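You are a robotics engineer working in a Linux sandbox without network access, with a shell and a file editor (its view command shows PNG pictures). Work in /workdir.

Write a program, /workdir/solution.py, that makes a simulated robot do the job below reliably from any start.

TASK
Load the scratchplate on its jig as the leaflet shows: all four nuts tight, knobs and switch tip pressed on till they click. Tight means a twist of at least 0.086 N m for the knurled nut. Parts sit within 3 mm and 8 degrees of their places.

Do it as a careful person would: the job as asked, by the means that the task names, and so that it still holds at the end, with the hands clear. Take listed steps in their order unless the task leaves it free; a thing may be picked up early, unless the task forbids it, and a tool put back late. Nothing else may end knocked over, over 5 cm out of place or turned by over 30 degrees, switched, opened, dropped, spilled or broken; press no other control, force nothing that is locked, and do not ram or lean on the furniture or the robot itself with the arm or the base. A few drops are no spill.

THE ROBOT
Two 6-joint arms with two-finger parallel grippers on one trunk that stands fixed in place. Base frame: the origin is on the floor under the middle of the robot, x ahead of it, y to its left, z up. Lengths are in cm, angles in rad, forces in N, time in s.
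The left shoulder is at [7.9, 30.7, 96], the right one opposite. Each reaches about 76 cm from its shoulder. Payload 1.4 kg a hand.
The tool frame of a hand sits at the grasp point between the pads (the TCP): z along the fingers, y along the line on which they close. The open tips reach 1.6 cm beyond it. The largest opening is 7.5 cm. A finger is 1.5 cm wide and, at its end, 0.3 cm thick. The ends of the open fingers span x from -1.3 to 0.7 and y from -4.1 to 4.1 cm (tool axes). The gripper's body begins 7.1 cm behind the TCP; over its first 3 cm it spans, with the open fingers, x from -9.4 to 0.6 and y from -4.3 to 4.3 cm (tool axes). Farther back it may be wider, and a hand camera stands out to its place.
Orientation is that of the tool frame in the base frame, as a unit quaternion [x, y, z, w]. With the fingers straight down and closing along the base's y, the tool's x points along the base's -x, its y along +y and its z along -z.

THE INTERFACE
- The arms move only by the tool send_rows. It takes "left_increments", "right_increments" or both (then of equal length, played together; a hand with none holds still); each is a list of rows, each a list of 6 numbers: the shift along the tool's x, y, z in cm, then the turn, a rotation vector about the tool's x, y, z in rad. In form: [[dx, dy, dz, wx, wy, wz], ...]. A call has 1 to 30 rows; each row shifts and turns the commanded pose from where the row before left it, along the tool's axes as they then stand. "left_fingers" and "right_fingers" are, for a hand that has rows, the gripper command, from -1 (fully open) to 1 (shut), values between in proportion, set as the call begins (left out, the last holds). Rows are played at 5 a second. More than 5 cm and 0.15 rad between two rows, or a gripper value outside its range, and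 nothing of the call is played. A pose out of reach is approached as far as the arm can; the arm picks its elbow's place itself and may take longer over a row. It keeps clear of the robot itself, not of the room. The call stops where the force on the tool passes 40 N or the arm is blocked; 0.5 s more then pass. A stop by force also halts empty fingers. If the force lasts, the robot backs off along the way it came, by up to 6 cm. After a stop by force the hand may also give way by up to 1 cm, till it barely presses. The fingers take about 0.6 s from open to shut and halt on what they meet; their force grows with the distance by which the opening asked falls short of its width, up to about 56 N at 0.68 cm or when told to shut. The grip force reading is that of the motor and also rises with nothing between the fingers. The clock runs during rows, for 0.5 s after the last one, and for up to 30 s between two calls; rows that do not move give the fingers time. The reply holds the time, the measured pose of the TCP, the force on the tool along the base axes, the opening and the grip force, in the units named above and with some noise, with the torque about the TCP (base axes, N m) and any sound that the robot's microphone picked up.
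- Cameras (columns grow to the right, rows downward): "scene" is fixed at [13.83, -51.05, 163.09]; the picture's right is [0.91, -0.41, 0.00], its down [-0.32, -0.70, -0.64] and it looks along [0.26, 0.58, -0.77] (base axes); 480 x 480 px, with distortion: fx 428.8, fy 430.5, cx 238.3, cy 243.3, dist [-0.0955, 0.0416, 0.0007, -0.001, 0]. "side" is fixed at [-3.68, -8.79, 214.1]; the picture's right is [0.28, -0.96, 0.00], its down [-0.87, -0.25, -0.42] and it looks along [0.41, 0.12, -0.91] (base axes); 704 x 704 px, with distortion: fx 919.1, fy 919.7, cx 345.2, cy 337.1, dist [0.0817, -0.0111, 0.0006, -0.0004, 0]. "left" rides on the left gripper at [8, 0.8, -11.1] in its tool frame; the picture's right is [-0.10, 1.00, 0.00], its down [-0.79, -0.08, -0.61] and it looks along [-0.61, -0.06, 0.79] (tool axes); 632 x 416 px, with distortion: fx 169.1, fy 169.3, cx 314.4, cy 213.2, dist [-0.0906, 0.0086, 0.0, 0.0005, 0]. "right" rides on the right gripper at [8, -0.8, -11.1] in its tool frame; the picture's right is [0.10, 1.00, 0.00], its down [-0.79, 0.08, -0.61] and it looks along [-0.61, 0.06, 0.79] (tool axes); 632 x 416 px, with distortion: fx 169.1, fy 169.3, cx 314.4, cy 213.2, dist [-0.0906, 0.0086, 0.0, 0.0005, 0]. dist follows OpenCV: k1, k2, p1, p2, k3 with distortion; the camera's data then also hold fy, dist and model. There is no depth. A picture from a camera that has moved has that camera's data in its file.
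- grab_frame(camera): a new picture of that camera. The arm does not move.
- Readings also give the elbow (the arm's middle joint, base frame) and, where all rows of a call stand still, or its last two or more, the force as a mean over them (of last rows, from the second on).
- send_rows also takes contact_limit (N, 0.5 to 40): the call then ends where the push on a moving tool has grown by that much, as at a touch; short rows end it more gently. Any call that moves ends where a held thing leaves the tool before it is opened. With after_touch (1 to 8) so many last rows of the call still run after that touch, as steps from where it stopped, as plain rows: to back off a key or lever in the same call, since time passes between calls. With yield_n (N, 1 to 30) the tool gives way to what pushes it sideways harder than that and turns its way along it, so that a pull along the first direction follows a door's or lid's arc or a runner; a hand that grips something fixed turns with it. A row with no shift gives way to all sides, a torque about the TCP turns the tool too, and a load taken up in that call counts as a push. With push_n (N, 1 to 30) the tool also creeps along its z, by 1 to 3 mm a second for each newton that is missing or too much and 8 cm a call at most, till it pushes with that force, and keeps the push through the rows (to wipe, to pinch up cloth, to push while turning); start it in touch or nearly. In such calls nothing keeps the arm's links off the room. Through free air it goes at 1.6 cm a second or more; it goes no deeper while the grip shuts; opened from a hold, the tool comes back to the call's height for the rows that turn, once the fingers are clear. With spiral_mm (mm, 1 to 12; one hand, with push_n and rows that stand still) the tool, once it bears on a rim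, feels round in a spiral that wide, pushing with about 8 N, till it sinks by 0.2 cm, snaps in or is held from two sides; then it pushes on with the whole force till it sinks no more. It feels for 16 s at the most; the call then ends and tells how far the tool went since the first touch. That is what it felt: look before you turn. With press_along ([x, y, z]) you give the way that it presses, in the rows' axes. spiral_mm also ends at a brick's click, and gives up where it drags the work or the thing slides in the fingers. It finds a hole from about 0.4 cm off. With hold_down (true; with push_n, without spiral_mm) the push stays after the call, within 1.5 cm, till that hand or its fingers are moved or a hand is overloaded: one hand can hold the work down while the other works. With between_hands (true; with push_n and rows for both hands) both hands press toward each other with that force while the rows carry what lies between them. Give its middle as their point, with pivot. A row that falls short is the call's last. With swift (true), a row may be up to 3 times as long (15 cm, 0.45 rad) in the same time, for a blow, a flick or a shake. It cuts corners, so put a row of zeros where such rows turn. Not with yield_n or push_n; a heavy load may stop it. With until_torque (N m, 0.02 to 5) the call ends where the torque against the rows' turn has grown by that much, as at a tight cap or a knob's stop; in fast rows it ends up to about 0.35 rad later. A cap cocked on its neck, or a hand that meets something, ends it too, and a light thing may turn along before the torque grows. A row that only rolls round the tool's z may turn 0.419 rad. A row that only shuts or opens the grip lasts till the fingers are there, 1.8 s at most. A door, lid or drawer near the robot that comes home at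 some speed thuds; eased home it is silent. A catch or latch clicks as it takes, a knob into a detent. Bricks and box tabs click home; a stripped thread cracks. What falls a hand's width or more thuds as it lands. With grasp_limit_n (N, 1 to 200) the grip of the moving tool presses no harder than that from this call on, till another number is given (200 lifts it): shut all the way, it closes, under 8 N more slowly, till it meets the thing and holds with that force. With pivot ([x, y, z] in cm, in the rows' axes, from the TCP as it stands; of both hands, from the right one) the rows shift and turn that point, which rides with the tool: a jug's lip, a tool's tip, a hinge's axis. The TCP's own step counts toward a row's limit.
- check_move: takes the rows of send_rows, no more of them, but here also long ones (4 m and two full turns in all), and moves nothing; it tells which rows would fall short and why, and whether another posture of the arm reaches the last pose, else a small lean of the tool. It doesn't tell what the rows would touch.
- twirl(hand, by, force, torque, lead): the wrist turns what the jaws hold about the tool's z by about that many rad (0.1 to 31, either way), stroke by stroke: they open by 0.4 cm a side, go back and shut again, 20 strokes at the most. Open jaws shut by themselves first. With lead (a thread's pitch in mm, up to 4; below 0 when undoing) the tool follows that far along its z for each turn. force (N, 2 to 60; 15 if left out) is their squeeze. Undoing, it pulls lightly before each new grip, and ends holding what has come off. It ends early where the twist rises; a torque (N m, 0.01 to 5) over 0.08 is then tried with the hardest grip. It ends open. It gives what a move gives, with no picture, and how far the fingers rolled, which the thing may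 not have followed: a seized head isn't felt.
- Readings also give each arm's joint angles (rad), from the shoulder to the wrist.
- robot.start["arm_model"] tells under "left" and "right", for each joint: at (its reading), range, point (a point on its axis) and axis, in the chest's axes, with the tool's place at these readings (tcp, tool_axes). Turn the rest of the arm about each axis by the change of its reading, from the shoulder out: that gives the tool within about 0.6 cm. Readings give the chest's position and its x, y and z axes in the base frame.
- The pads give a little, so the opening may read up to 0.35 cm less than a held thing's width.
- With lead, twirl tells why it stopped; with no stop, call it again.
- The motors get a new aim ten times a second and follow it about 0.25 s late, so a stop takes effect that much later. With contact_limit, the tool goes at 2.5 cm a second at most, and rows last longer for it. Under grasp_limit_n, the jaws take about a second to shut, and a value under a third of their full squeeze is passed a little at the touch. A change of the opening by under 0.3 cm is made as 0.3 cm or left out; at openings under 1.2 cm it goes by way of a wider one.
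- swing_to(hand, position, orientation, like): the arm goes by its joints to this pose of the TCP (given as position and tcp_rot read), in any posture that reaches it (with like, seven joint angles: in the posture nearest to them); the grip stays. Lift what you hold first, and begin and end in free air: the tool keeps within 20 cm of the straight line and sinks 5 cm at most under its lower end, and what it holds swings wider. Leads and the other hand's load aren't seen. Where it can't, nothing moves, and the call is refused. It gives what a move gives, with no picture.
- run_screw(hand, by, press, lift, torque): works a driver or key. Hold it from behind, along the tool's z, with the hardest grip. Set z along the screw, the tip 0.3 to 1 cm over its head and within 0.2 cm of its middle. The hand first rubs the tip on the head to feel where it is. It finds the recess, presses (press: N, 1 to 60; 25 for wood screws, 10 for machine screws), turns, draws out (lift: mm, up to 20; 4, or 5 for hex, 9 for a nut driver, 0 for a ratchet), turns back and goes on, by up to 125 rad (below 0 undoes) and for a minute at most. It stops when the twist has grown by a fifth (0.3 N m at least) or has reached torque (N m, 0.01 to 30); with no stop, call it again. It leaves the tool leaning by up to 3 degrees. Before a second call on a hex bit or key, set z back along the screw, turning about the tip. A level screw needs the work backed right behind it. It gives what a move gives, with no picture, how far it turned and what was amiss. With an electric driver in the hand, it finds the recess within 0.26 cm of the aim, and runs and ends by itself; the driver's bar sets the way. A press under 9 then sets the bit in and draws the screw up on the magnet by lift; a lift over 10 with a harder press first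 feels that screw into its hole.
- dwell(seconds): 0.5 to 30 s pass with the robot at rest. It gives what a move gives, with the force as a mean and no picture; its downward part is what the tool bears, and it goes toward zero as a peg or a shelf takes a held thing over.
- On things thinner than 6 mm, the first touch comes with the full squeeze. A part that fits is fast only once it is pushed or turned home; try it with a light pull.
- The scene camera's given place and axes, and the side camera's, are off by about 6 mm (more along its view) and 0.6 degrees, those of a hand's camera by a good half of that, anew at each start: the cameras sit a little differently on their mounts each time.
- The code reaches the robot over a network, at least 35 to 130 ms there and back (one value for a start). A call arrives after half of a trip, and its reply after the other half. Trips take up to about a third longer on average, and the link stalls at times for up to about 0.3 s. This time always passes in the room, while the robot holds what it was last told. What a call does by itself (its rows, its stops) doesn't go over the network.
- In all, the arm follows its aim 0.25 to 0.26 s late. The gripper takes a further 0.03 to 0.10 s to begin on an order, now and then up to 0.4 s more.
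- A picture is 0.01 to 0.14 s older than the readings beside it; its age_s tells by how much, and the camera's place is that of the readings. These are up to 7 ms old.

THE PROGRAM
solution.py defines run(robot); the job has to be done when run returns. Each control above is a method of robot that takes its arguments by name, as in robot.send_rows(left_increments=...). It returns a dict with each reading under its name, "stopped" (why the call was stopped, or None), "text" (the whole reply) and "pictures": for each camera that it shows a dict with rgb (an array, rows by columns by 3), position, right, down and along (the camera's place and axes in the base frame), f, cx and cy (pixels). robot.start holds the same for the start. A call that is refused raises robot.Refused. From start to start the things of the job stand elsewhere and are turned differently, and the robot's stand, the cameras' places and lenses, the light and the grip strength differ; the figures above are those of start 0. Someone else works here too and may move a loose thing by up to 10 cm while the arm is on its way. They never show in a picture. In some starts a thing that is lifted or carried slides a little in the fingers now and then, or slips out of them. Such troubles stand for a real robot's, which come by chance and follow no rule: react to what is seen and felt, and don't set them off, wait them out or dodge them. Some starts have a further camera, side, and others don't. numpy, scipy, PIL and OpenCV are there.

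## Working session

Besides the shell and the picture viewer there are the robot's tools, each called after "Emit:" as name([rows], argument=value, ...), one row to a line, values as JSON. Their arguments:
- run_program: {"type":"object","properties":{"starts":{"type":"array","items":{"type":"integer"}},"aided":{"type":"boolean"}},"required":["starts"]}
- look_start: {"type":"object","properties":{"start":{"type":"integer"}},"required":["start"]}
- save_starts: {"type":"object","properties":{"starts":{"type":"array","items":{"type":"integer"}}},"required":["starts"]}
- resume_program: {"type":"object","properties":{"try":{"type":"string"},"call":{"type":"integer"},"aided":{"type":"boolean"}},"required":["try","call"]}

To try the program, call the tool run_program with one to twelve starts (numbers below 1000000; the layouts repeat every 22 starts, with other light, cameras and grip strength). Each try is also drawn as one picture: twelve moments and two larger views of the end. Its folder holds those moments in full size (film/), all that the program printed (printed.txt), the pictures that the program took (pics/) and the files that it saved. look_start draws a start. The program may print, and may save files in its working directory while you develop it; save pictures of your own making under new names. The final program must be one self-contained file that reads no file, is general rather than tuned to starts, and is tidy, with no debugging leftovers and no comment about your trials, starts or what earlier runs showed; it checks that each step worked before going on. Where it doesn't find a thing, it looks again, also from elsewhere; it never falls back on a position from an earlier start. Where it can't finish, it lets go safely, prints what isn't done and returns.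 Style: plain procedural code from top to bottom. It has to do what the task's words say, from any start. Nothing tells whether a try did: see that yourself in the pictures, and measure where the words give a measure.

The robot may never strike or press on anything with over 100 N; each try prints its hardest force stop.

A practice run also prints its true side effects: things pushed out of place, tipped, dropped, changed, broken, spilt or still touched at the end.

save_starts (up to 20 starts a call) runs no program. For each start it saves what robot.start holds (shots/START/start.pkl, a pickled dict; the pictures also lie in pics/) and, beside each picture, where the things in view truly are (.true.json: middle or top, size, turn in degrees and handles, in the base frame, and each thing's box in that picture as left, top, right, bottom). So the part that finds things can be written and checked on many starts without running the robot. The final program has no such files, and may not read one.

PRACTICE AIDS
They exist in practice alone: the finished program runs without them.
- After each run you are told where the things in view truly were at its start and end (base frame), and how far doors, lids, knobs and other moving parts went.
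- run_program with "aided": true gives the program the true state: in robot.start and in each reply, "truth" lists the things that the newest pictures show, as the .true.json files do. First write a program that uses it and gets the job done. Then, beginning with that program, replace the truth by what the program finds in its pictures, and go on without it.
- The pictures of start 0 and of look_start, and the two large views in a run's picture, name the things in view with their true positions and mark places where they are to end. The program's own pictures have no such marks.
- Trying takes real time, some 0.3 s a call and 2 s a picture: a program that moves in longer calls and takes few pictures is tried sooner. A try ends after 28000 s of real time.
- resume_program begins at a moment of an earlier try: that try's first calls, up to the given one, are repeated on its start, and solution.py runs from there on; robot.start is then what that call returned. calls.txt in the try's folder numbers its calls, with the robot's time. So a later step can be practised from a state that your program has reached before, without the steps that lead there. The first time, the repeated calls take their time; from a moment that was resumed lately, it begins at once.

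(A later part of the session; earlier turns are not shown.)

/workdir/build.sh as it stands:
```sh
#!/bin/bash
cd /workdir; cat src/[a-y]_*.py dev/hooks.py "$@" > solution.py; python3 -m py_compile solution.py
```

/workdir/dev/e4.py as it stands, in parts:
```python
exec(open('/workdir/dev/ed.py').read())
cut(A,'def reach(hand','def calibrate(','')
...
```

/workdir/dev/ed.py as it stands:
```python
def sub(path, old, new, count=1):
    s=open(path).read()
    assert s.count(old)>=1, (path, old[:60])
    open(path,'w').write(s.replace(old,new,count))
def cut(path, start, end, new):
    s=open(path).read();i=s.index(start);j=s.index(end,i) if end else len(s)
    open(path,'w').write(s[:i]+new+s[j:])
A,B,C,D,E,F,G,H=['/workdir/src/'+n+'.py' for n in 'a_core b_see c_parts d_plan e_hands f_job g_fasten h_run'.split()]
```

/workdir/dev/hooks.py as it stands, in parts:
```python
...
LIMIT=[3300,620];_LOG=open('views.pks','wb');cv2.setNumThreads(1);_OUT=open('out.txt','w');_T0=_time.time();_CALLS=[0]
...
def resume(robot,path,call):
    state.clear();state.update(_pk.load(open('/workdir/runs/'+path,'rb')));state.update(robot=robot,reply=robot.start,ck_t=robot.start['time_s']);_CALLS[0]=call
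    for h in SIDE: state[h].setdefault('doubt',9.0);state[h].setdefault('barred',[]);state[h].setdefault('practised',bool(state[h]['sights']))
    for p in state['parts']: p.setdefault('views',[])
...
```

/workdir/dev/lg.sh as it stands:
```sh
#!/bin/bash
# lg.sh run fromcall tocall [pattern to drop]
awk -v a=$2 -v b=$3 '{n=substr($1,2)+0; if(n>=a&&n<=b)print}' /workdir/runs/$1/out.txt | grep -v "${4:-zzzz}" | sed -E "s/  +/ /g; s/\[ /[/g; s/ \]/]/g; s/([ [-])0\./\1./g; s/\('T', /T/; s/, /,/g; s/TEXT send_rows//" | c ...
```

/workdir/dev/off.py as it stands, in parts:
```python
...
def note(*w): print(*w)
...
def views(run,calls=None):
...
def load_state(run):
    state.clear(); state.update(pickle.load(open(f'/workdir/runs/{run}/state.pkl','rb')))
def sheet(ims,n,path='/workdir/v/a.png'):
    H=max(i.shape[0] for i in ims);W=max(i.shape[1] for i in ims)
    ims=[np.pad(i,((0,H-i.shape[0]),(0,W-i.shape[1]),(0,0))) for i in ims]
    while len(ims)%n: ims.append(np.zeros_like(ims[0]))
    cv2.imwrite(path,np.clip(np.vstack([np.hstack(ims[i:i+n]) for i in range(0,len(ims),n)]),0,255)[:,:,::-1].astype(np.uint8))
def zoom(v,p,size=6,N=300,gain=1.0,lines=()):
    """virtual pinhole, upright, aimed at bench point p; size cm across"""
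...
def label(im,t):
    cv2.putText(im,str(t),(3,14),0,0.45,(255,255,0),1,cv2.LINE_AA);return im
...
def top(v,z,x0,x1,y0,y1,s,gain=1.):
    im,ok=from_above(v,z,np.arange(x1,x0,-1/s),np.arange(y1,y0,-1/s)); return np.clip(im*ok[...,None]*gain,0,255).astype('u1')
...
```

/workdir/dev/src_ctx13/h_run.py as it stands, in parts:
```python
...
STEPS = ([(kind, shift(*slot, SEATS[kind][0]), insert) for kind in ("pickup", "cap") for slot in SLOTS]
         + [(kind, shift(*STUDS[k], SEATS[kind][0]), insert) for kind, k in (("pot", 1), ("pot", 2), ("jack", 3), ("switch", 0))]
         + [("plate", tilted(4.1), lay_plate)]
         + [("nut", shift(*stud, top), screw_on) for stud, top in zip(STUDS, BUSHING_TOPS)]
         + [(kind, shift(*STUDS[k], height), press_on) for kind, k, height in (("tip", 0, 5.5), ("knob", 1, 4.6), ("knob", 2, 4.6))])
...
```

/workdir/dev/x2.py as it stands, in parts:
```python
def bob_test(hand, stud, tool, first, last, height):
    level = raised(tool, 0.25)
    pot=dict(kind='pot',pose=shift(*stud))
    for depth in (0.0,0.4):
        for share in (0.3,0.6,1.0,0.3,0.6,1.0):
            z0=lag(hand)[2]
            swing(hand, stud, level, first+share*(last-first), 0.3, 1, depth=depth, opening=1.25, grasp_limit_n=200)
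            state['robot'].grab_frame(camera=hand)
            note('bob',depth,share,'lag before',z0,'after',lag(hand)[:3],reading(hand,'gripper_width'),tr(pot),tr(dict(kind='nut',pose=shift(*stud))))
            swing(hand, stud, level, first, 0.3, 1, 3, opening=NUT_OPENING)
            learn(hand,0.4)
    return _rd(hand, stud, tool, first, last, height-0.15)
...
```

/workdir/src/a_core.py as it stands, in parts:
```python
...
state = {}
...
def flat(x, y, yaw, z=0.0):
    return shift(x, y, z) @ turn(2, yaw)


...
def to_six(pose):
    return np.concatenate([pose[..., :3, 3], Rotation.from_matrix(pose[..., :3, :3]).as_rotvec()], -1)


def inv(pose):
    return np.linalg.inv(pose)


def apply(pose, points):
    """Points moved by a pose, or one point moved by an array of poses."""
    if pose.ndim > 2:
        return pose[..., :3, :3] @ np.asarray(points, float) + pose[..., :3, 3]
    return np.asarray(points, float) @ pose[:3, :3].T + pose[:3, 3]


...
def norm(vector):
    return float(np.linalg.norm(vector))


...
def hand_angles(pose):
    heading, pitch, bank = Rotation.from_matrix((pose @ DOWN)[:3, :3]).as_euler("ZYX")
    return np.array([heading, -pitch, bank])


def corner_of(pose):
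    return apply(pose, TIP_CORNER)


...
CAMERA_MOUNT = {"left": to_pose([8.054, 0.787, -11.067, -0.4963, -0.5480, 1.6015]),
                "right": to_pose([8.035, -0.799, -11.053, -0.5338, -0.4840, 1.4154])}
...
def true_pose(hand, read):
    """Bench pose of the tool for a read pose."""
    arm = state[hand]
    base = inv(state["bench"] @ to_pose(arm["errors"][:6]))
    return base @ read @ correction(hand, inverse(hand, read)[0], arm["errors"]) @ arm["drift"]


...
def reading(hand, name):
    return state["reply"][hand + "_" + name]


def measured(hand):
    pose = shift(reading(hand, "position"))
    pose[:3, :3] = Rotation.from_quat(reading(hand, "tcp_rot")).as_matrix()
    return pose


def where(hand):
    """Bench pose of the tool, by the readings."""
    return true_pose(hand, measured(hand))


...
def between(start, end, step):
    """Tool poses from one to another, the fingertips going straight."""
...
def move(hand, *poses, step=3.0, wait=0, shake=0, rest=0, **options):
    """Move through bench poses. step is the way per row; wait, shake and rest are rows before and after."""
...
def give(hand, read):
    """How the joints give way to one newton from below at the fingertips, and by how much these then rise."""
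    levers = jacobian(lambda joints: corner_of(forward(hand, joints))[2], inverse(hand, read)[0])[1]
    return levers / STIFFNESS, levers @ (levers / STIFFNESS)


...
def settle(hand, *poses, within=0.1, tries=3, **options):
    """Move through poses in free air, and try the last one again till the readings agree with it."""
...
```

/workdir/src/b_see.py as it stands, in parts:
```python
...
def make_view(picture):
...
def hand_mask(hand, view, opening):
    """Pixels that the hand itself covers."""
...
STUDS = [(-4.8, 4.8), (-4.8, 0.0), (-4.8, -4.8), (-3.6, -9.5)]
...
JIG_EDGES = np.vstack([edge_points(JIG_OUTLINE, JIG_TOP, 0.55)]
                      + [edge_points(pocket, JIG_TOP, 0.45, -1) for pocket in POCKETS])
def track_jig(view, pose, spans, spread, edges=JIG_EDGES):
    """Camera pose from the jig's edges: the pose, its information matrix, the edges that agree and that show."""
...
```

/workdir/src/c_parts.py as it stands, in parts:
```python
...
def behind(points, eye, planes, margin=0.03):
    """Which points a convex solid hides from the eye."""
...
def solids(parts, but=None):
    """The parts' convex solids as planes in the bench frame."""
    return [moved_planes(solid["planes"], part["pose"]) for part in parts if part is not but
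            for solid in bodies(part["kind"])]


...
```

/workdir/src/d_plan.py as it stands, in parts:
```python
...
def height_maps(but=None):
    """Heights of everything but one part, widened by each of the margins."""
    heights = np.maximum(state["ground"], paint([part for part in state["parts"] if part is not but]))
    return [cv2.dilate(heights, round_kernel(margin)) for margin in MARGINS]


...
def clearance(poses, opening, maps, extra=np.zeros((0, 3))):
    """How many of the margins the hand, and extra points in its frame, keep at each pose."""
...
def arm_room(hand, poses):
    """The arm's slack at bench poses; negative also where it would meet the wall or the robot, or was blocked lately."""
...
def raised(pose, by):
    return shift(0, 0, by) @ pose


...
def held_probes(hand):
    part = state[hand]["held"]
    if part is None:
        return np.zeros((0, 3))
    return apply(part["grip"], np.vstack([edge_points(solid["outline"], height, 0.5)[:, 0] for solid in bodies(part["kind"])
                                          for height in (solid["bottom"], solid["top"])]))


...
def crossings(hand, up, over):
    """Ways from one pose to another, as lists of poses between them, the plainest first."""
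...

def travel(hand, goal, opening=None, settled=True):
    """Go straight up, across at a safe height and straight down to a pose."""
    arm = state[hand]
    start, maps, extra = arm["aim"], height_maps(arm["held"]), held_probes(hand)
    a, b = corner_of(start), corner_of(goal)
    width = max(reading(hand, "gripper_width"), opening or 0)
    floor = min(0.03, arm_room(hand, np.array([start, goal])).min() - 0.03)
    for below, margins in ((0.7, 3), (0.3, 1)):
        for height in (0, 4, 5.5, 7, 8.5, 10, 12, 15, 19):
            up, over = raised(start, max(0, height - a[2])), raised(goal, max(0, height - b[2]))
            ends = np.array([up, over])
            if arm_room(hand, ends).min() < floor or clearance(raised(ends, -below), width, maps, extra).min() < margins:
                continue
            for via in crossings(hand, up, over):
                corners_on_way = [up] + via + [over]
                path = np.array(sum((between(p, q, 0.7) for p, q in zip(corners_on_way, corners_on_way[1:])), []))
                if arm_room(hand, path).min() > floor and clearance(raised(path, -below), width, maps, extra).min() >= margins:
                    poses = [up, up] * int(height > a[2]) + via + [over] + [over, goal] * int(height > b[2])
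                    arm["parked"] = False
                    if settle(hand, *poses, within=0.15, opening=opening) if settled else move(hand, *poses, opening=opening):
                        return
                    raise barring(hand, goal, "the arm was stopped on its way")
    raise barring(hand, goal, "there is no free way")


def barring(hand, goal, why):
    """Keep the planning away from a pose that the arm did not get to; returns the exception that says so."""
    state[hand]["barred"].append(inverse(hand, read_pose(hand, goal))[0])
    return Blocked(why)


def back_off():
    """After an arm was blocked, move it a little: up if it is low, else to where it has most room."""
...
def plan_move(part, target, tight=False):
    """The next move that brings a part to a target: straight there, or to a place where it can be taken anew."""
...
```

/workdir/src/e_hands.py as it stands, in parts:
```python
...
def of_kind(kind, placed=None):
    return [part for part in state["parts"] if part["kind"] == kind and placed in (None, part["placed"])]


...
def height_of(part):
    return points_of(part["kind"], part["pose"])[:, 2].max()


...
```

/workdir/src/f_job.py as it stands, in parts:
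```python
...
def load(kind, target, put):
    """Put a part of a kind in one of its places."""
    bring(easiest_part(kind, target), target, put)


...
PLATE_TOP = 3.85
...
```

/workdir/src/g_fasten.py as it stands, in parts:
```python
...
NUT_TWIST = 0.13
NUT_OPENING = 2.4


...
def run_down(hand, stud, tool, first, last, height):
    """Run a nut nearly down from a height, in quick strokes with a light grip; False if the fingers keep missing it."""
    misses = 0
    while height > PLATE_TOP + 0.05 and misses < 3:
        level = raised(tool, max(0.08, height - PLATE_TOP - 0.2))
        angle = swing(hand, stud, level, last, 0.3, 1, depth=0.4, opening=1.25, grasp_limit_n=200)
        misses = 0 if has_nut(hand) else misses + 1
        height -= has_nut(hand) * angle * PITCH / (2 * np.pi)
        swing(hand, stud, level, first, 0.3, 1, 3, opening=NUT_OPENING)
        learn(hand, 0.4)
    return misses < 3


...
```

```bash
cd /workdir && grep -n "CK" runs/038_start204/out.txt | cut -c1-40 | tr '\n' ' '; echo; n=$(grep "CK switch" runs/038_start204/out.txt | cut -d' ' -f1 | tr -d '['); W=170 dev/lg.sh 038_start204 $n 700 "align\|  peck\|back" | cut -c1-170 | head -90
```

```text
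11:[61 102s] CK pickup [ 0.144  0.001  0 25:[83 144s] CK pickup [ 0.137 -0.034  0 36:[100 175s] CK pickup [ 0.105 -0.024   48:[121 221s] CK cap [-0.07  -0.028 -0.0 59:[137 258s] CK cap [-0.025  0.018 -0.0 71:[156 300s] CK cap [-0.029 -0.017 -0.0 121:[240 452s] CK pot [-0.062 -0.046 -0. 132:[256 481s] CK pot [-0.066 -0.033 -0. 145:[277 519s] CK jack [-0.03   0.011 -0 157:[296 555s] CK switch [-0.127  0.02   180:[351 652s] CK plate [-0.004 -0.013   209:[427 846s] CK nut [0. 0. 0. 0. 0. 0. 233:[498 1031s] CK nut [-0.025 -0.006  0 
[296 555s] seated None
[296 555s] CK switch [-.127 .02 -.172 .002 -. -.006]
[296 555s] plan plate right False -2.668
[311 578s] pick plate right [.001 .7 -.]
[312 578s] fit .624 .535 [-.063 -.117 . . -. .001] (73,80)
[314 582s] lag [-.077 .037 -.04 -.003 -.004 -.003] width 3.52 3.68 53.8 None
[315 582s] held [.038 -.005 -.219 .001 -.006 .] (58,74)
[318 586s] plate slid? .72 [-.031 .015 .014 -.001 -. -.] None
[322 594s] plan plate left True -1.538
[325 604s] pick plate left [-.15 .85 -.]
[326 604s] fit .63 .321 [.303 .103 . . -. .007] (45,66)
[328 608s] lag [-.028 -.03 .004 .005 -.005 -.001] width 3.52 3.68 54.0 None
[329 608s] held [.082 .026 -.13 .001 -.013 -.002] (50,65)
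[332 616s] plate .619 [-.064 .009 6.868] [6.823 6.835 6.847 6.969] [-.003 -.093 -.006] (109,110) None
[335 625s] plate .628 [.009 .021 6.389] [6.339 6.351 6.362 6.505] [-.002 -.11 .001] (110,112) None
[337 628s] plate .654 [.048 .026 5.232] [5.214 5.203 5.193 5.316] [.002 -.112 .003] (57,67) None
[340 632s] plate .68 [.01 .076 4.802] [4.753 4.763 4.773 4.919] [-.002 -.114 -.004] (53,55) None
[342 636s] plate .633 [.076 .031 4.25] [4.207 4.212 4.218 4.364] [-.001 -.117 -.004] (48,51) None
[344 640s] plate .659 [.035 .044 4.227] [4.195 4.193 4.191 4.33] [. -.118 -.001] (48,51) None
[346 644s] plate .641 [-.012 .043 4.21] [4.187 4.178 4.169 4.306] [.002 -.122 -.] (48,51) None
[351 652s] laid .562 [.017 -.037 .081 -.004 -.002 -.007] [.053 .072 .092 .113 .054 .077 .1] None
[351 652s] CK plate [-.004 -.013 .047 .002 -.005 -.008]
[351 652s] plan nut left True -.2
[352 660s] pick nut left [. .4 -.]
[353 660s] fit .42 .716 [-.147 -.227 -. -. . .] (52,57)
[355 664s] lag [-.113 -.055 -.013 -.001 .003 -.001] width 1.48 1.52 26.5 None
[356 664s] held [.018 -.011 -.007 -.001 .003 -.001] (52,63)
[359 671s] slid? .56514245 .5705231 .08 1.006 1.006 [. -. -.] [-4.866 4.716 7.27] None
[371 689s] down [.08 .088 -.002 -.004 -.001 .001] (37,44) None
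[375 699s] arc [. .3 .] 1.049 -1.151
[411 803s] tighten 1.0 False 1.44 .05 [. .028 .064]
[413 809s] tighten 1.0 False 1.46 .07 [-.08 .038 .044]
[415 818s] tighten 1.0 False 1.42 .14 [.1 -.012 .024]
[417 821s]  stopped in row 11 (left hand): the torque grew by the amount asked; the commanded pose is now the measured one
[417 825s] tighten .657 True 1.46 -.14 [. . .]
[419 831s] tighten .5 False 1.4 .09 [-.336 -.2 -.003]
[421 836s] tighten .5 False 1.42 .22 [-.156 -.09 .057]
[423 839s]  stopped in row 9 (left hand): the torque grew by the amount asked; the commanded pose is now the measured one
[423 842s] tighten .318 True 1.46 -.08 [. . .]
[427 846s] nut at 3.8 .538 (76,79) None
[427 846s] CK nut [. . . . . .]
[427 846s] plan nut left True -.2
[430 858s] pick nut left [. .4 -.]
[431 858s] fit .461 .659 [-.157 -.224 -. . -. -.] (69,76)
[433 863s] lag [.014 -.008 .015 .004 .002 -.001] width 1.48 1.52 26.0 None
[434 863s] held [-.05 -.006 .023 .004 .005 .001] (78,89)
[436 869s] slid? .6237117 .62822294 .04 1.121 1.121 [.24 -.12 -.] [-4.942 -.089 6.836] None
[442 879s] down [-.036 .03 .042 -.009 -.001 -.001] (83,86) None
[446 889s] arc [. .3 .] .861 -1.139
[484 990s] tighten 1.0 False 1.4 .02 [.006 -.057 -.088]
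[486 998s] tighten 1.0 False 1.46 .06 [-.014 .053 -.048]
[488 1006s] tighten 1.0 False 1.44 .11 [-.014 -.027 .102]
[490 1015s] tighten 1.0 False 1.46 .15 [.056 -.007 .052]
[492 1018s]  stopped in row 9 (left hand): the torque grew by the amount asked; the commanded pose is now the measured one
[492 1021s] tighten .306 True 1.42 -.07 [. . .]
[494 1027s] tighten .5 True 1.42 .29 [.059 -.044 .046]
[498 1031s] nut at 3.8 .506 (98,98) None
[498 1031s] CK nut [-.025 -.006 .001 -. .001 .002]
[498 1031s] plan nut left True -.2
[500 1042s] pick nut left [-. .4 -.]
[501 1042s] fit .455 .739 [-.199 -.465 -. . . -.] (104,112)
[501 1042s] plan nut left True -.2
[502 1045s] pick nut left [-. .4 -.]
[503 1045s] fit .409 .699 [.034 -.029 -. -. . .] (103,112)
[505 1049s] lag [.002 -.121 -.098 .004 .004 -.005] width 1.48 1.52 26.9 None
[506 1049s] held [-.008 .005 .108 .002 .007 -.007] (98,113)
[508 1054s] slid? .48121208 .5301815 .08 .848 .862 [-. . -.09] [-4.968 -4.799 7.091] None
[513 1063s] down [-.022 .025 . -.008 -.001 .001] (99,99) None
[517 1072s] arc [. .4 .] .875 -1.325
[527 1097s]  stopped in row 5 (left hand): the held thing left the tool; the commanded pose is now the measured one
[529 1101s]  stopped in row 7 (left hand): the held thing left the tool; the commanded pose is now the measured one
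[535 1115s] nut at 4.55 .323 (95,99) None
[535 1115s] arc [. .35 .] .675 -1.225
[563 1180s]  stopped in row 6 (left hand): the held thing left the tool; the commanded pose is now the measured one
[565 1185s]  stopped in row 6 (left hand): the held thing left the tool; the commanded pose is now the measured one
[581 1223s] nut at 4.2 .429 (96,98) None
[581 1223s] arc [. .35 .] .675 -1.225
[591 1240s]  stopped in row 8 (left hand): the held thing left the tool; the commanded pose is now the measured one
[593 1245s]  stopped in row 4 (left hand): the held thing left the tool; the commanded pose is now the measured one
[599 1257s] nut at 4.05 .406 (94,99) None
[599 1257s] arc [. .35 .] .675 -1.225
[609 1274s]  stopped in row 4 (left hand): the held thing left the tool; the commanded pose is now the measured one
[613 1283s]  stopped in row 4 (left hand): the held thing left the tool; the commanded pose is now the measured one
[615 1287s]  stopped in row 4 (left hand): the held thing left the tool; the commanded pose is now the measured one
[617 1291s]  stopped in row 5 (left hand): the held thing left the tool; the commanded pose is now the measured one
[619 1295s]  stopped in row 5 (left hand): the held thing left the tool; the commanded pose is now the measured one
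[623 1302s] nut at 4.0 .423 (96,98) None
[623 1302s] arc [. .35 .] .675 -1.225
[641 1337s] nut at 4.2 .41 (97,98) None
[641 1337s] arc [. .35 .] .675 -1.225
```

```bash
cd /workdir && cat > dev/w57.py <<'E'
exec(open('dev/off.py').read())
run='038_start204';load_state(run)
V=[v for v in views(run) if 495<=v['call']<=600]
print([(v['call']) for v in V])
sheet([label(zoom(v,(-4.8,-4.8,3.8),7,300,1.4),v['call']) for v in V if v['call'] not in (501,503,506)][:10],5)
E
python3 dev/w57.py; sed -n '515,537p' runs/038_start204/calls.txt | cut -c1-220
```

```text
[498, 501, 503, 506, 508, 510, 513, 519, 535, 539, 581, 585, 599]
515 1069.0 s send_rows
516 1070.4 s send_rows
517 1071.6 s send_rows
518 1077.9 s send_rows
519 1078.0 s grab_frame
520 1079.9 s send_rows
521 1082.3 s send_rows
522 1085.5 s send_rows
523 1088.0 s send_rows
524 1091.2 s send_rows
525 1093.6 s send_rows
526 1096.8 s send_rows
527 1098.8 s send_rows
528 1101.0 s send_rows
529 1103.5 s send_rows
530 1106.2 s send_rows
531 1108.7 s send_rows
532 1111.9 s send_rows
533 1113.5 s send_rows
534 1114.6 s dwell
535 1114.7 s grab_frame
536 1116.9 s send_rows
537 1118.7 s send_rows
```

View /workdir/v/a.png

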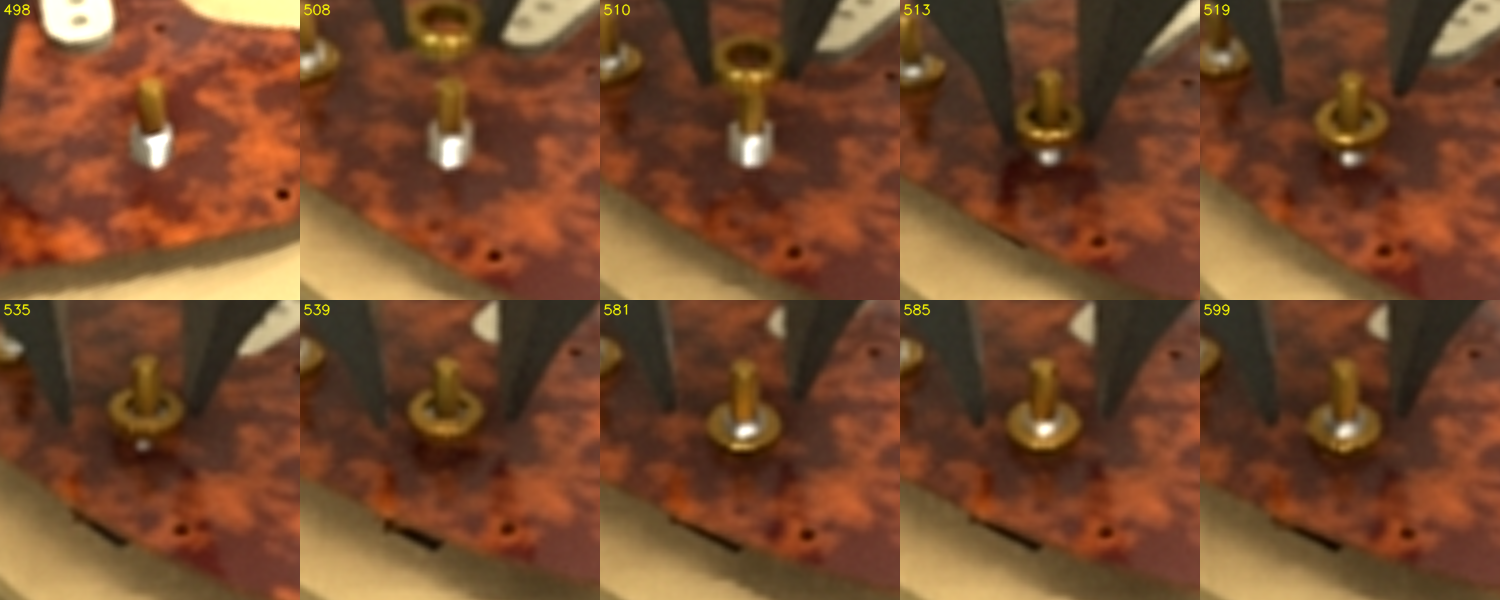

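```bash
cd /workdir && cat > dev/w58.py <<'E'
import re,glob,sys
for f in sorted(sum((glob.glob('runs/%s_*/out.txt'%r) for r in sys.argv[1:]),[])):
    s='';on=False
    for l in open(f).read().split('\n'):
        m=re.match(r'\[(\d+) (\d+)s\]\s+(.*)',l)
        if not m: continue
        t=m[3]
        if t.startswith('CK plate'): on=True
        if not on: continue
        if t.startswith('arc'): w=t.replace('[',' ').replace(']',' ').split();s+=' a%d'%(100*float(w[2]))
        elif 'left the tool' in t: s+='L'
        elif t.startswith('tighten'): s+='T' if 'True' in t else 't'
        elif t.startswith('nut at'): s+='(%.2f)'%float(t.split()[2])
        elif t.startswith('CK nut'): s+=' |'
        elif t.startswith('plan tip') : break
    n=int(f.split('start')[1].split('/')[0])
    if s: print(n,n%22,s[:230].replace('(3.80)','').replace('(3.85)','').replace('(3.75)',''))
E
python3 dev/w58.py 032 038
cat > dev/w59.py <<'E'
exec(open('dev/off.py').read())
run='038_start199';load_state(run)
V=views(run);v=[v for v in V if v['call']==173][0]
hand='left';start=v['tool'];print(corner_of(start),hand_angles(start),arm_room(hand,start[None]),state['wall'])
state[hand]['barred']=[]
maps=height_maps()
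for h in (0,4,5.5,7,8.5,10,12,15,19):
    up=raised(start,max(0,h-corner_of(start)[2]));print(h,arm_room(hand,up[None]),clearance(raised(up[None],-0.3),7.5,maps),clearance(raised(up[None],-0.7),7.5,maps))
part=[p for p in of_kind('pickup',False)][0];print(to_six(part['pose']))
p=plan_move(part,STEPS[2][1]);tool=part['pose']@p['approach'];print(p['merit'],hand_angles(tool),corner_of(tool),p['opening'])
goal=raised(tool,height_of(part)+0.9-corner_of(tool)[2])
for h in (0,4,5.5,7,8.5,10,12,15,19):
    up=raised(goal,max(0,h-corner_of(goal)[2]));print(h,arm_room(hand,up[None]),clearance(raised(up[None],-0.3),7.5,maps),clearance(raised(up[None],-0.7),7.5,maps),clearance(raised(up[None],-0.7),p['opening'],maps))
E
python3 dev/w59.py
```

```text
103 15  a10tt a10tttLtLt a10TT | a10(4.55)tttTttLtT | a15(4.50)tttTT | a30TT(3.95) |
104 16  a10(4.00)ttT a10T | a10(4.55)ttTttT | a10(4.55)tttTtT | a10(4.55)TtT(3.90) |
105 17  a10tttTT | a10(4.55)t a10t a10tT a10T | a10tttTtttttLt a10T | a10(4.40)LTT |
107 19  a10(4.15)tttttTT | a15(4.55)ttTttT(3.90) | a15(4.45)ttTtttT | a35(4.40)LLTT |
108 20  a35(4.40)tttTtT | a35(4.40)ttTT | a35(4.35)ttttTT | a45(4.35)LLTT |
114 4  a35(4.45)ttttTtT | a35(4.30)ttttTT | a40(4.40)tttTT(3.90) | a50(4.35)LLTT(4.00) |
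119 9  a35(4.45)ttttttTtT | a35(4.30)tttTT | a35(4.40)ttTT | a45(4.35)LLLL a45(3.95)TTT(3.95) |
123 13  a35(4.25)tttttttTT | a40(4.35)ttttTttT(3.90) | a40(4.35)ttTT | a50(4.35)LTT(3.95) |
72 6  a30(4.45)tttTT | a35(4.35)ttttTT | a35(4.35)ttttTT(3.95) | a45(4.35)TT(3.95) |
97 9  a35(4.45)tttTT | a35(4.35)tttTtT | a35(4.35)tttTtT | a45(4.35)LLL(3.95) a45(3.95)LLLL a45(3.95)LtTT |
198 0  a15ttTtT | a10ttTT | a10ttTtT | a15TT(3.90) |
200 2  a40tttttTT | a45ttttTT(3.90) | a45tttTT(3.90) | a60LLTT(3.90) |
201 3  a10tttTT | a10tttTT | a10tttTttT | a10TT |
202 4  a35ttttTT(3.95) | a35ttTtT(3.90) | a35ttttTT | a50TT(3.95) |
203 5  a10tttTtT | a10tttT a10tT(3.90) | a15ttTttT | a30TT(3.90) |
204 6  a30tttTttT | a30ttttTT | a40LL(4.55) a35LL(4.20) a35LL(4.05) a35LLLLL(4.00) a35(4.20) a35(4.15)
205 7  a10ttttTttLt a10T | a10ttTtT | a10tttTT | a20TT(3.95) |
206 8  a10tttTT | a10ttTT | a10ttTtT | a10TtT |
207 9  a35tttTT | a35ttTtT | a35tttTT | a45LLLLL(3.95) a45LLL(3.90) a45TT(3.95) |
208 10  a10ttTT | a10ttTtT | a10ttTtT | a10TT |
209 11  a45ttttTT | a50ttttTttT(3.90) | a55TT(3.90) | a65LTT(4.00) |
[1.199 7.352 4.156] [-0.518  0.759  0.004] [0.596] 20.89999999999485
0 [0.596] [3] [3]
4 [0.596] [3] [3]
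5.5 [0.581] [3] [3]
7 [0.56] [3] [3]
8.5 [0.534] [3] [3]
10 [0.503] [3] [3]
12 [0.451] [3] [3]
15 [0.349] [3] [3]
19 [0.134] [3] [3]
[-0.306 17.261  0.     0.     0.     0.142]
-3.587852174817642 [-0.059  0.728  0.297] [-0.289 17.402  0.679] 2.59
0 [0.113] [0] [0] [2]
4 [0.113] [0] [0] [3]
5.5 [0.114] [0] [0] [3]
7 [0.114] [0] [0] [3]
8.5 [0.115] [0] [0] [3]
10 [0.115] [0] [0] [3]
12 [0.115] [0] [0] [3]
15 [0.116] [0] [0] [3]
19 [0.117] [0] [0] [3]
```

```bash
cd /workdir && cat > dev/x5.py <<'E'
_swing0=swing
def swing(hand,stud,tool,heading,step,wait,*a,**k):
    r=_swing0(hand,stud,tool,heading,step,wait,*a,**k)
    w=where(hand);loc=inv(flat(*stud,hand_angles(w)[0]))@w
    s=dict(state[hand]);rep=state['reply']
    v=make_view(state['robot'].grab_frame(camera=hand)['pictures'][hand])
    T=[(t['name'][:3],round(t['foot_top_z'][0]-74,2),t['yaw'],t['tilt']) for t in state.get('truth',[]) if norm(apply(inv(state['bench']),t['centre'])[:2]-stud)<1.5 or 'plate' in t['name']]
    note('    sw',round(heading,2),round(hand_angles(w)[0],2),corner_of(loc)-corner_of(tool),rep[hand+'_gripper_width'],rep[hand+'_ft_force'],rep[hand+'_wrist_torque'][2],T)
    return r
def main(robot):
    resume(robot,'038_start204/ck498.pkl',498);LIMIT[1]=130
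    load(*STEPS[13])
E
./build.sh dev/x5.py
```

```text
(no output)
```

Emit:
resume_program(try="038_start204", call=498, aided=true)

```text
start 204: the program ran to its end; ended at 1162 s after 79 calls; force stops 0; side effects: pg guard is still touched; picture: runs/039_start204/film.png
truly, at the start (base frame, cm): single-coil pickup middle [43.5, 37.0, 75.0], turned -13.0 degrees; pickup cap middle [49.6, 17.9, 74.9], turned 82.0 degrees; single-coil pickup middle [47.0, 28.4, 75.0], turned -93.0 degrees; pickup cap middle [70.3, 7.6, 74.9], turned 68.0 degrees; single-coil pickup middle [47.9, 22.8, 75.0], turned 94.0 degrees; pickup cap middle [43.3, 10.9, 74.9], turned 127.0 degrees; toggle switch middle [49.7, 34.6, 76.5], turned 90.0 degrees; potentiometer middle [55.2, 7.2, 75.8], turned -30.0 degrees; potentiometer middle [49.1, 1.5, 75.8], turned -13.0 degrees; output jack middle [43.5, -20.7, 75.5], turned -116.0 degrees; tortoiseshell scratchplate middle [64.0, -8.9, 75.3], turned -90.0 degrees; knurled nut middle [44.1, 3.6, 75.5], turned -90.0 degrees; knurled nut middle [44.1, -0.2, 75.5], turned -90.0 degrees; knurled nut middle [44.1, -4.0, 75.5], turned -90.0 degrees; knurled nut middle [44.1, -7.8, 75.5], turned -90.0 degrees; dome knob middle [51.5, -13.0, 74.9], turned -144.0 degrees
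truly, at the end (base frame, cm): single-coil pickup middle [67.2, 30.5, 77.2], turned -90.0 degrees; pickup cap middle [67.2, 24.9, 77.4], turned 90.0 degrees; single-coil pickup middle [67.2, 24.9, 77.2], turned -90.0 degrees; pickup cap middle [67.2, 19.3, 77.4], turned 90.0 degrees; single-coil pickup middle [67.2, 19.3, 77.2], turned 90.0 degrees; pickup cap middle [67.2, 30.5, 77.4], turned 90.0 degrees; toggle switch middle [60.0, 27.7, 78.2], turned 88.0 degrees; potentiometer middle [59.7, 22.9, 78.5], turned -93.0 degrees; potentiometer middle [59.7, 18.4, 78.4], turned -151.0 degrees; output jack middle [61.1, 13.5, 76.9], turned -91.0 degrees; tortoiseshell scratchplate middle [64.8, 23.2, 78.1], turned -90.0 degrees; knurled nut middle [60.0, 27.7, 78.7], turned -121.0 degrees; knurled nut middle [60.0, 22.9, 78.6], turned -84.0 degrees; knurled nut middle [44.1, -4.0, 75.5], turned -90.0 degrees; knurled nut middle [59.9, 18.1, 78.7], turned -176.0 degrees; dome knob middle [51.5, -13.0, 74.9], turned -144.0 degrees
                                                                                    ^^^^^^^^^^^^^^^^^^^^^^^^^^^^^^^^^^^^
RuntimeError: dev time limit
```

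```bash
cd /workdir && W=230 dev/lg.sh 039_start204 508 560 "align\|  peck" | sed "s/'//g"
```

```text
[512 1062s] down [-.003 .017 -.054 -.006 -.005 -.001] (99,99) T[-20.7,-19.4],-121.0,0,[3.8,4.3])
[514 1067s] sw -1.33 -1.32 [.14 .201 .115] 1.48 [10.8,-1.9,.6] .04 [(pot,2.1,-93.0,0),(tor,3.6,-90.0,0),(knu,4.3,-167.0,1)]
[517 1072s] arc [. .4 .] .875 -1.325
[522 1083s] sw -1.33 -1.34 [.41 .775 .434] 1.46 [-5.6,-.4,7.4] .06 [(pot,2.1,-93.0,0),(tor,3.6,-90.0,0),(knu,4.2,68.0,0)]
[524 1086s] sw .87 .88 [.162 -.062 .142] 2.36 [-6.3,2.6,.1] -.02 [(pot,2.1,-93.0,0),(tor,3.6,-90.0,0),(knu,4.3,68.0,0)]
[526 1089s] sw -1.33 -1.34 [.548 .791 .581] 1.52 [-5.3,.0,7.8] .08 [(pot,2.1,-93.0,0),(tor,3.6,-90.0,0),(knu,4.2,-58.0,0)]
[528 1092s] sw .87 .88 [.041 .014 -.108] 2.4 [3.7,-1.1,-.2] -.01 [(pot,2.1,-93.0,0),(tor,3.6,-90.0,0),(knu,4.2,-57.0,0)]
[530 1094s] sw -1.33 -1.33 [.564 .602 .581] 1.46 [-8.7,.7,6.4] .08 [(pot,2.5,-120.0,2),(tor,3.8,-90.0,1),(knu,4.6,177.0,2)]
[532 1098s] sw .87 .88 [.571 -.297 .29] 2.36 [2.8,.8,2.4] -.02 [(pot,2.6,-119.0,1),(tor,3.5,-90.0,2),(knu,4.7,178.0,1)]
[533 1098s]  stopped in row 6 (left hand): the held thing left the tool; the commanded pose is now the measured one
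[534 1100s] sw -1.33 -.45 [1.297 .213 .369] 1.16 [-2.5,-.6,-.6] .04 [(pot,2.5,-141.0,2),(tor,3.5,-91.0,2),(knu,4.7,125.0,2)]
[536 1103s] sw .87 .88 [.439 -.119 .284] 2.36 [-11.6,4.6,2.0] .0 [(pot,2.6,-141.0,1),(tor,3.5,-91.0,2),(knu,4.7,125.0,1)]
[538 1105s] sw -1.33 -1.34 [.774 .353 .5] 1.44 [-3.8,-.4,9.7] .1 [(pot,2.5,-146.0,2),(tor,3.8,-91.0,2),(knu,4.6,.0,2)]
[540 1109s] sw .87 .88 [.422 -.196 .287] 2.44 [-10.8,4.0,2.1] .03 [(pot,2.6,-146.0,0),(tor,3.5,-91.0,2),(knu,4.7,.0,0)]
[541 1109s]  stopped in row 8 (left hand): the held thing left the tool; the commanded pose is now the measured one
[542 1111s] sw -1.33 -.93 [1.472 .404 .384] 1.16 [.3,1.1,.8] .01 [(pot,2.5,-149.0,2),(tor,3.5,-90.0,2),(knu,4.6,-67.0,2)]
[544 1114s] sw .87 .88 [.646 -.209 .311] 2.36 [-10.9,4.4,1.9] -.03 [(pot,2.6,-149.0,0),(tor,3.5,-91.0,2),(knu,4.7,-67.0,0)]
[545 1114s]  stopped in row 5 (left hand): the held thing left the tool; the commanded pose is now the measured one
[546 1116s] sw -1.33 -.03 [1.293 .332 .345] 1.3 [6.4,-1.2,2.1] -.04 [(pot,2.5,-148.0,2),(tor,3.5,-91.0,2),(knu,4.6,-62.0,2)]
[548 1119s] sw .87 .88 [.699 -.208 .288] 2.38 [-4.8,3.1,3.5] -.03 [(pot,2.6,-147.0,0),(tor,3.5,-91.0,2),(knu,4.7,-61.0,0)]
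[550 1122s] sw -1.33 -1.36 [1.166 .745 .196] 1.24 [-9.6,.1,4.7] .03 [(pot,2.6,-144.0,1),(tor,3.6,-91.0,2),(knu,4.6,-63.0,1)]
[552 1125s] sw .87 .87 [.266 -.127 .247] 2.44 [-5.2,3.4,3.7] -.07 [(pot,2.6,-144.0,0),(tor,3.7,-90.0,1),(knu,4.7,-63.0,0)]
[554 1128s] sw -1.33 -1.34 [.549 -.086 .1] 1.46 [-8.7,1.7,10.5] .11 [(pot,2.5,-151.0,2),(tor,3.8,-91.0,2),(knu,4.5,175.0,2)]
[556 1131s] sw .87 .88 [.223 -.103 .201] 2.36 [-5.4,2.9,5.8] -.03 [(pot,2.6,-149.0,0),(tor,4.0,-90.0,0),(knu,4.6,176.0,0)]
[558 1134s] sw -1.33 -1.34 [.814 .028 .231] 1.44 [-3.8,-.5,9.4] .09 [(pot,2.4,-150.0,5),(tor,3.6,-90.0,4),(knu,4.4,60.0,5)]
[560 1137s] sw .87 .88 [.495 -.34 .303] 2.42 [8.4,-.8,6.2] -.05 [(pot,2.6,-149.0,0),(tor,3.6,-91.0,1),(knu,4.6,61.0,0)]
```

```bash
cd /workdir && ls runs/039_start204/pics | head -40 | tr '\n' ' '; cat runs/039_start204/pics/$(ls runs/039_start204/pics | grep json | sed -n 8p) | head -c 900
```

```text
550_left.json 550_left.png 554_left.json 554_left.png 557_left.json 557_left.png 560_left.json 560_left.png 562_left.json 562_left.png 565_left.json 565_left.png 567_left.json 567_left.png 572_left.json 572_left.png 575_left.json 575_left.png 577_left.json 577_left.png 579_left.json 579_left.png 581_left.json 581_left.png 583_left.json 583_left.png 586_left.json 586_left.png 588_left.json 588_left.png 590_left.json 590_left.png 592_left.json 592_left.png 594_left.json 594_left.png 596_left.json 596_left.png 598_left.json 598_left.png {"position": [51.04, 8.9, 88.27], "right": [-0.6823, 0.731, -0.0093], "down": [0.3215, 0.3113, 0.8942], "along": [0.6565, 0.6072, -0.4474], "f": 169.1, "cx": 314.4, "cy": 213.2, "fy": 169.3, "dist": [-0.0906, 0.0086, 0.0, 0.0005, 0], "model": "radial", "age_s": 0.124}
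```

```bash
cd /workdir && cat > dev/w60.py <<'E'
exec(open('dev/off.py').read())
run=sys.argv[1];load_state(run);hand='left';arm=state[hand];stud=STUDS[int(sys.argv[2])];arm['held']=None
ims=[]
for f in sorted(glob.glob('runs/%s/pics/*_left.json'%run))[5:22]:
    p=json.load(open(f));p['rgb']=cv2.imread(f[:-4]+'png')[...,::-1].copy()
    v=make_view(p);v['mount']=arm['mount'];v['opening']=2.0;v['hidden']=hand_mask(hand,v,2.0)
    read=v['given']@inv(CAMERA_MOUNT[hand]);arm['drift']=np.eye(4);W=true_pose(hand,read);v['pose']=W@arm['mount']
    shown=np.ones(len(JIG_EDGES),bool)
    for planes in solids(state['parts']): shown&=~behind(JIG_EDGES[:,0],v['pose'][:3,3],planes,-0.15)
    pose,_,a,u=track_jig(v,v['pose'],(7,5,3,2,2),np.array([.3,.3,.3,.015,.015,.015]),JIG_EDGES[shown]);T=pose@inv(arm['mount']);v['pose']=pose
    fr=inv(flat(*stud,hand_angles(W)[0]))
    print(f[-13:-10],hand_angles(W),corner_of(fr@W),'seen',hand_angles(T),corner_of(fr@T),a,u)
    ims.append(label(zoom(v,(*stud,4.2),5,250,1.5),f[-13:-10]))
sheet(ims[:12],6)
E
python3 dev/w60.py 039_start204 2
```

```text
565 [ 0.876  0.408 -0.005] [-0.442  0.012  3.961] seen [ 0.876  0.408 -0.006] [-0.448  0.026  3.999] 99 99
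567 [-1.323  0.407  0.009] [-0.253  0.205  4.009] seen [-1.321  0.405  0.005] [-0.328 -0.021  3.986] 56 56
572 [ 0.874  0.4   -0.001] [-0.256  0.033  5.399] seen [0.874 0.399 0.   ] [-0.19   0.2    5.358] 99 99
575 [-1.338  0.42   0.021] [0.139 0.413 4.348] seen [-1.334  0.409  0.013] [-0.062 -0.018  4.113] 57 57
577 [ 0.878  0.404 -0.007] [-0.124 -0.236  4.279] seen [ 0.88   0.405 -0.007] [-0.031 -0.087  4.3  ] 93 99
579 [-1.342  0.417  0.026] [0.283 0.463 4.461] seen [-1.339  0.407  0.017] [ 0.135 -0.024  4.208] 57 57
581 [ 0.875  0.403 -0.005] [-0.249 -0.179  3.993] seen [ 0.876  0.402 -0.004] [-0.167 -0.009  3.98 ] 99 99
583 [-1.331  0.417  0.022] [0.23  0.284 4.431] seen [-1.327  0.416  0.019] [0.048 0.024 4.426] 57 58
586 [ 0.88   0.426 -0.015] [ 0.27  -0.457  4.367] seen [ 0.882  0.428 -0.015] [ 0.477 -0.287  4.478] 95 99
588 [-0.451  0.448  0.022] [1.082 0.065 4.449] seen [-0.452  0.451  0.023] [1.065 0.077 4.467] 53 56
590 [ 0.877  0.418 -0.01 ] [ 0.158 -0.286  4.347] seen [ 0.881  0.42  -0.011] [ 0.339 -0.14   4.482] 95 99
592 [-1.336  0.424  0.013] [0.487 0.03  4.318] seen [-1.336  0.426  0.013] [ 0.481 -0.239  4.383] 58 59
594 [ 0.878  0.417 -0.013] [ 0.141 -0.35   4.338] seen [ 0.881  0.42  -0.014] [ 0.367 -0.216  4.482] 95 99
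596 [-0.929  0.45   0.036] [1.282 0.265 4.417] seen [-0.93   0.45   0.037] [1.205 0.241 4.461] 46 50
598 [ 0.883  0.427 -0.011] [ 0.385 -0.369  4.316] seen [ 0.887  0.431 -0.012] [ 0.605 -0.215  4.482] 94 99
600 [-0.036  0.454  0.023] [1.035 0.176 4.356] seen [-0.033  0.455  0.027] [1.149 0.318 4.345] 78 79
602 [ 0.88   0.429 -0.012] [ 0.452 -0.35   4.309] seen [ 0.885  0.435 -0.013] [ 0.752 -0.2    4.473] 97 99
```

View /workdir/v/a.png

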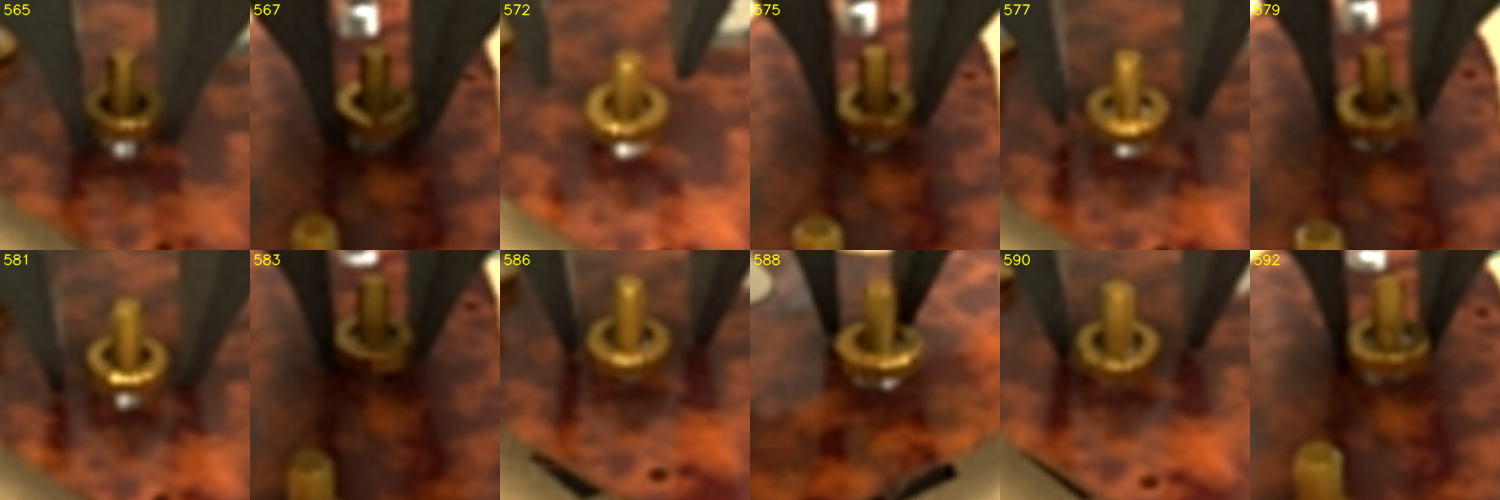

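```bash
cd /workdir && cat > dev/e5.py <<'E'
exec(open('/workdir/dev/ed.py').read())
sub(G,'''    misses = 0
    while height > PLATE_TOP + 0.05''','''    misses, depth = 0, NUT_PRESS * give(hand, measured(hand))[1]
    note("    depth", depth)
    while height > PLATE_TOP + 0.05''')
sub(G,'0.3, 1, depth=0.4, opening=1.25','0.3, 1, depth=depth, opening=1.25')
sub(G,'''NUT_OPENING = 2.4
''','''NUT_PRESS = 10.0
NUT_OPENING = 2.4
''')
cut(D,'def travel(','def barring(','''def travel(hand, goal, opening=None, settled=True):
    """Go straight up, set the fingers, and go across at a safe height and straight down to a pose."""
    arm = state[hand]
    start, maps, extra = arm["aim"], height_maps(arm["held"]), held_probes(hand)
    a, b, before = corner_of(start), corner_of(goal), reading(hand, "gripper_width")
    width = before if opening is None else opening
    floor = min(0.03, arm_room(hand, np.array([start, goal])).min() - 0.03)
    for below, margins in ((0.7, 3), (0.3, 1)):
        def free(poses, width):
            return arm_room(hand, poses).min() > floor and clearance(raised(poses, -below), width, maps, extra).min() >= margins

        for height in (0, 4, 5.5, 7, 8.5, 10, 12, 15, 19):
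            up, over = raised(start, max(0, height - a[2])), raised(goal, max(0, height - b[2]))
            if not (free(over[None], width) and all(free(up[None], between) for between in np.linspace(before, width, 5))):
                continue
            for via in crossings(hand, up, over):
                corners_on_way = [up] + via + [over]
                if free(np.array(sum((between(p, q, 0.7) for p, q in zip(corners_on_way, corners_on_way[1:])), [])), width):
                    rising, onward = [up, up] * int(height > a[2]), via + [over] + [over, goal] * int(height > b[2])
                    arm["parked"] = False
                    if abs(width - before) > 0.8:
                        if rising and not move(hand, up):
                            raise barring(hand, goal, "the arm was stopped on its way")
                        rising = [up] * 3
                    go = functools.partial(settle, within=0.15) if settled else move
                    if go(hand, *rising, *onward, opening=opening):
                        return
                    raise barring(hand, goal, "the arm was stopped on its way")
    raise barring(hand, goal, "there is no free way")


''')
cut(D,'def travel(','def barring(','''def free_way(hand, goal, opening):
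    """A way straight up, across at a safe height and straight down to a pose, as a list of poses; None if there is none."""
    arm = state[hand]
    start, maps, extra = arm["aim"], height_maps(arm["held"]), held_probes(hand)
    floor = min(0.03, arm_room(hand, np.array([start, goal])).min() - 0.03)

    def free(poses, width, below, margins):
        return arm_room(hand, poses).min() > floor and clearance(raised(poses, -below), width, maps, extra).min() >= margins

    widths = np.linspace(reading(hand, "gripper_width"), opening, 5)
    for caution in ((0.7, 3), (0.3, 1)):
        for height in (0, 4, 5.5, 7, 8.5, 10, 12, 15, 19):
            up, over = (raised(end, max(0, height - corner_of(end)[2])) for end in (start, goal))
            if free(over[None], opening, *caution) and all(free(up[None], width, *caution) for width in widths):
                for via in crossings(hand, up, over):
                    way = [up] + via + [over]
                    if free(np.array(sum((between(p, q, 0.7) for p, q in zip(way, way[1:])), [])), opening, *caution):
                        return way + [over, goal] * int(height > corner_of(goal)[2])
    return None


def travel(hand, goal, opening=None, settled=True):
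    """Go to a pose by a free way, and set the fingers at its top."""
    arm, before = state[hand], reading(hand, "gripper_width")
    way = free_way(hand, goal, before if opening is None else opening)
    if way is None:
        raise barring(hand, goal, "there is no free way")
    arm["parked"], arrived = False, True
    if opening is not None and abs(opening - before) > 0.8:
        arrived = move(hand, way[0]) and move(hand, way[0], opening=opening)
    poses = way[:1] + way
    if not (arrived and (settle(hand, *poses, within=0.15, opening=opening) if settled else move(hand, *poses, opening=opening))):
        raise barring(hand, goal, "the arm was stopped on its way")


''')
E
python3 dev/e5.py; cat > dev/e6.py <<'E'
exec(open('/workdir/dev/ed.py').read())
sub(D,'''    arm["parked"], arrived = False, True
    if opening is not None and abs(opening - before) > 0.8:
        arrived = move(hand, way[0]) and move(hand, way[0], opening=opening)
    poses = way[:1] + way
    if not (arrived and (settle(hand, *poses, within=0.15, opening=opening) if settled else move(hand, *poses, opening=opening))):
        raise barring(hand, goal, "the arm was stopped on its way")
''','''    arm["parked"], resets = False, opening is not None and abs(opening - before) > 0.8
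    if not resets or np.allclose(way[0], arm["aim"]) or move(hand, way[0]):
        poses, options = way[:1] + way, dict(opening=opening, wait=1 * resets)
        if settle(hand, *poses, within=0.15, **options) if settled else move(hand, *poses, **options):
            return
    raise barring(hand, goal, "the arm was stopped on its way")
''')
E
python3 dev/e6.py; sed -i 's/LIMIT\[1\]=130/LIMIT[1]=500/; s/    load(\*STEPS\[13\])/    load(*STEPS[13]);load(*STEPS[14])/' dev/x5.py; python3 dev/mock.py dev/empty.py 23 2>&1 | tail -3; ./build.sh dev/x5.py
```

```text
== 23 [65. 23.]
   pickup 66   pickup 92   pickup 117   cap 144   cap 172   cap 200   pot 231   pot 306   jack 332   switch 361   plate 445   nut 519   nut 595   nut 672   nut 747   tip 860   knob 891   knob 920The scratchplate is loaded.
   calls 337 pics 144 robot 924s cpu 45s
```

Emit:
resume_program(try="038_start204", call=498, aided=true)

```text
start 204: the program ran to its end; ended at 1508 s after 298 calls; force stops 0; side effects: none; picture: runs/040_start204/film.png
truly, at the start (base frame, cm): single-coil pickup middle [43.5, 37.0, 75.0], turned -13.0 degrees; pickup cap middle [49.6, 17.9, 74.9], turned 82.0 degrees; single-coil pickup middle [47.0, 28.4, 75.0], turned -93.0 degrees; pickup cap middle [70.3, 7.6, 74.9], turned 68.0 degrees; single-coil pickup middle [47.9, 22.8, 75.0], turned 94.0 degrees; pickup cap middle [43.3, 10.9, 74.9], turned 127.0 degrees; toggle switch middle [49.7, 34.6, 76.5], turned 90.0 degrees; potentiometer middle [55.2, 7.2, 75.8], turned -30.0 degrees; potentiometer middle [49.1, 1.5, 75.8], turned -13.0 degrees; output jack middle [43.5, -20.7, 75.5], turned -116.0 degrees; tortoiseshell scratchplate middle [64.0, -8.9, 75.3], turned -90.0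 degrees; knurled nut middle [44.1, 3.6, 75.5], turned -90.0 degrees; knurled nut middle [44.1, -0.2, 75.5], turned -90.0 degrees; knurled nut middle [44.1, -4.0, 75.5], turned -90.0 degrees; knurled nut middle [44.1, -7.8, 75.5], turned -90.0 degrees; dome knob middle [51.5, -13.0, 74.9], turned -144.0 degrees
truly, at the end (base frame, cm): pickup cap middle [67.2, 25.0, 77.4], turned 90.0 degrees; single-coil pickup middle [67.2, 25.0, 77.2], turned -90.0 degrees; pickup cap middle [67.2, 19.4, 77.4], turned 90.0 degrees; single-coil pickup middle [67.2, 19.4, 77.2], turned 90.0 degrees; pickup cap middle [67.1, 30.6, 77.4], turned 90.0 degrees; toggle switch middle [59.9, 27.8, 77.5], turned 87.0 degrees; potentiometer middle [59.6, 23.0, 77.9], turned -92.0 degrees; potentiometer middle [59.6, 18.2, 77.9], turned -91.0 degrees; output jack middle [61.1, 13.5, 76.9], turned -92.0 degrees; tortoiseshell scratchplate middle [64.7, 23.2, 77.7], turned -90.0 degrees; knurled nut middle [59.9, 27.8, 78.1], turned -121.0 degrees; knurled nut middle [59.9, 22.9, 78.1], turned -83.0 degrees; knurled nut middle [61.1, 13.5, 78.1], turned -124.0 degrees; knurled nut middle [59.9, 18.2, 78.1], turned -89.0 degrees; dome knob middle [51.5, -13.0, 74.9], turned -144.0 degrees; dome knob middle [50.1, -18.7, 74.9], turned 39.0 degrees
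```

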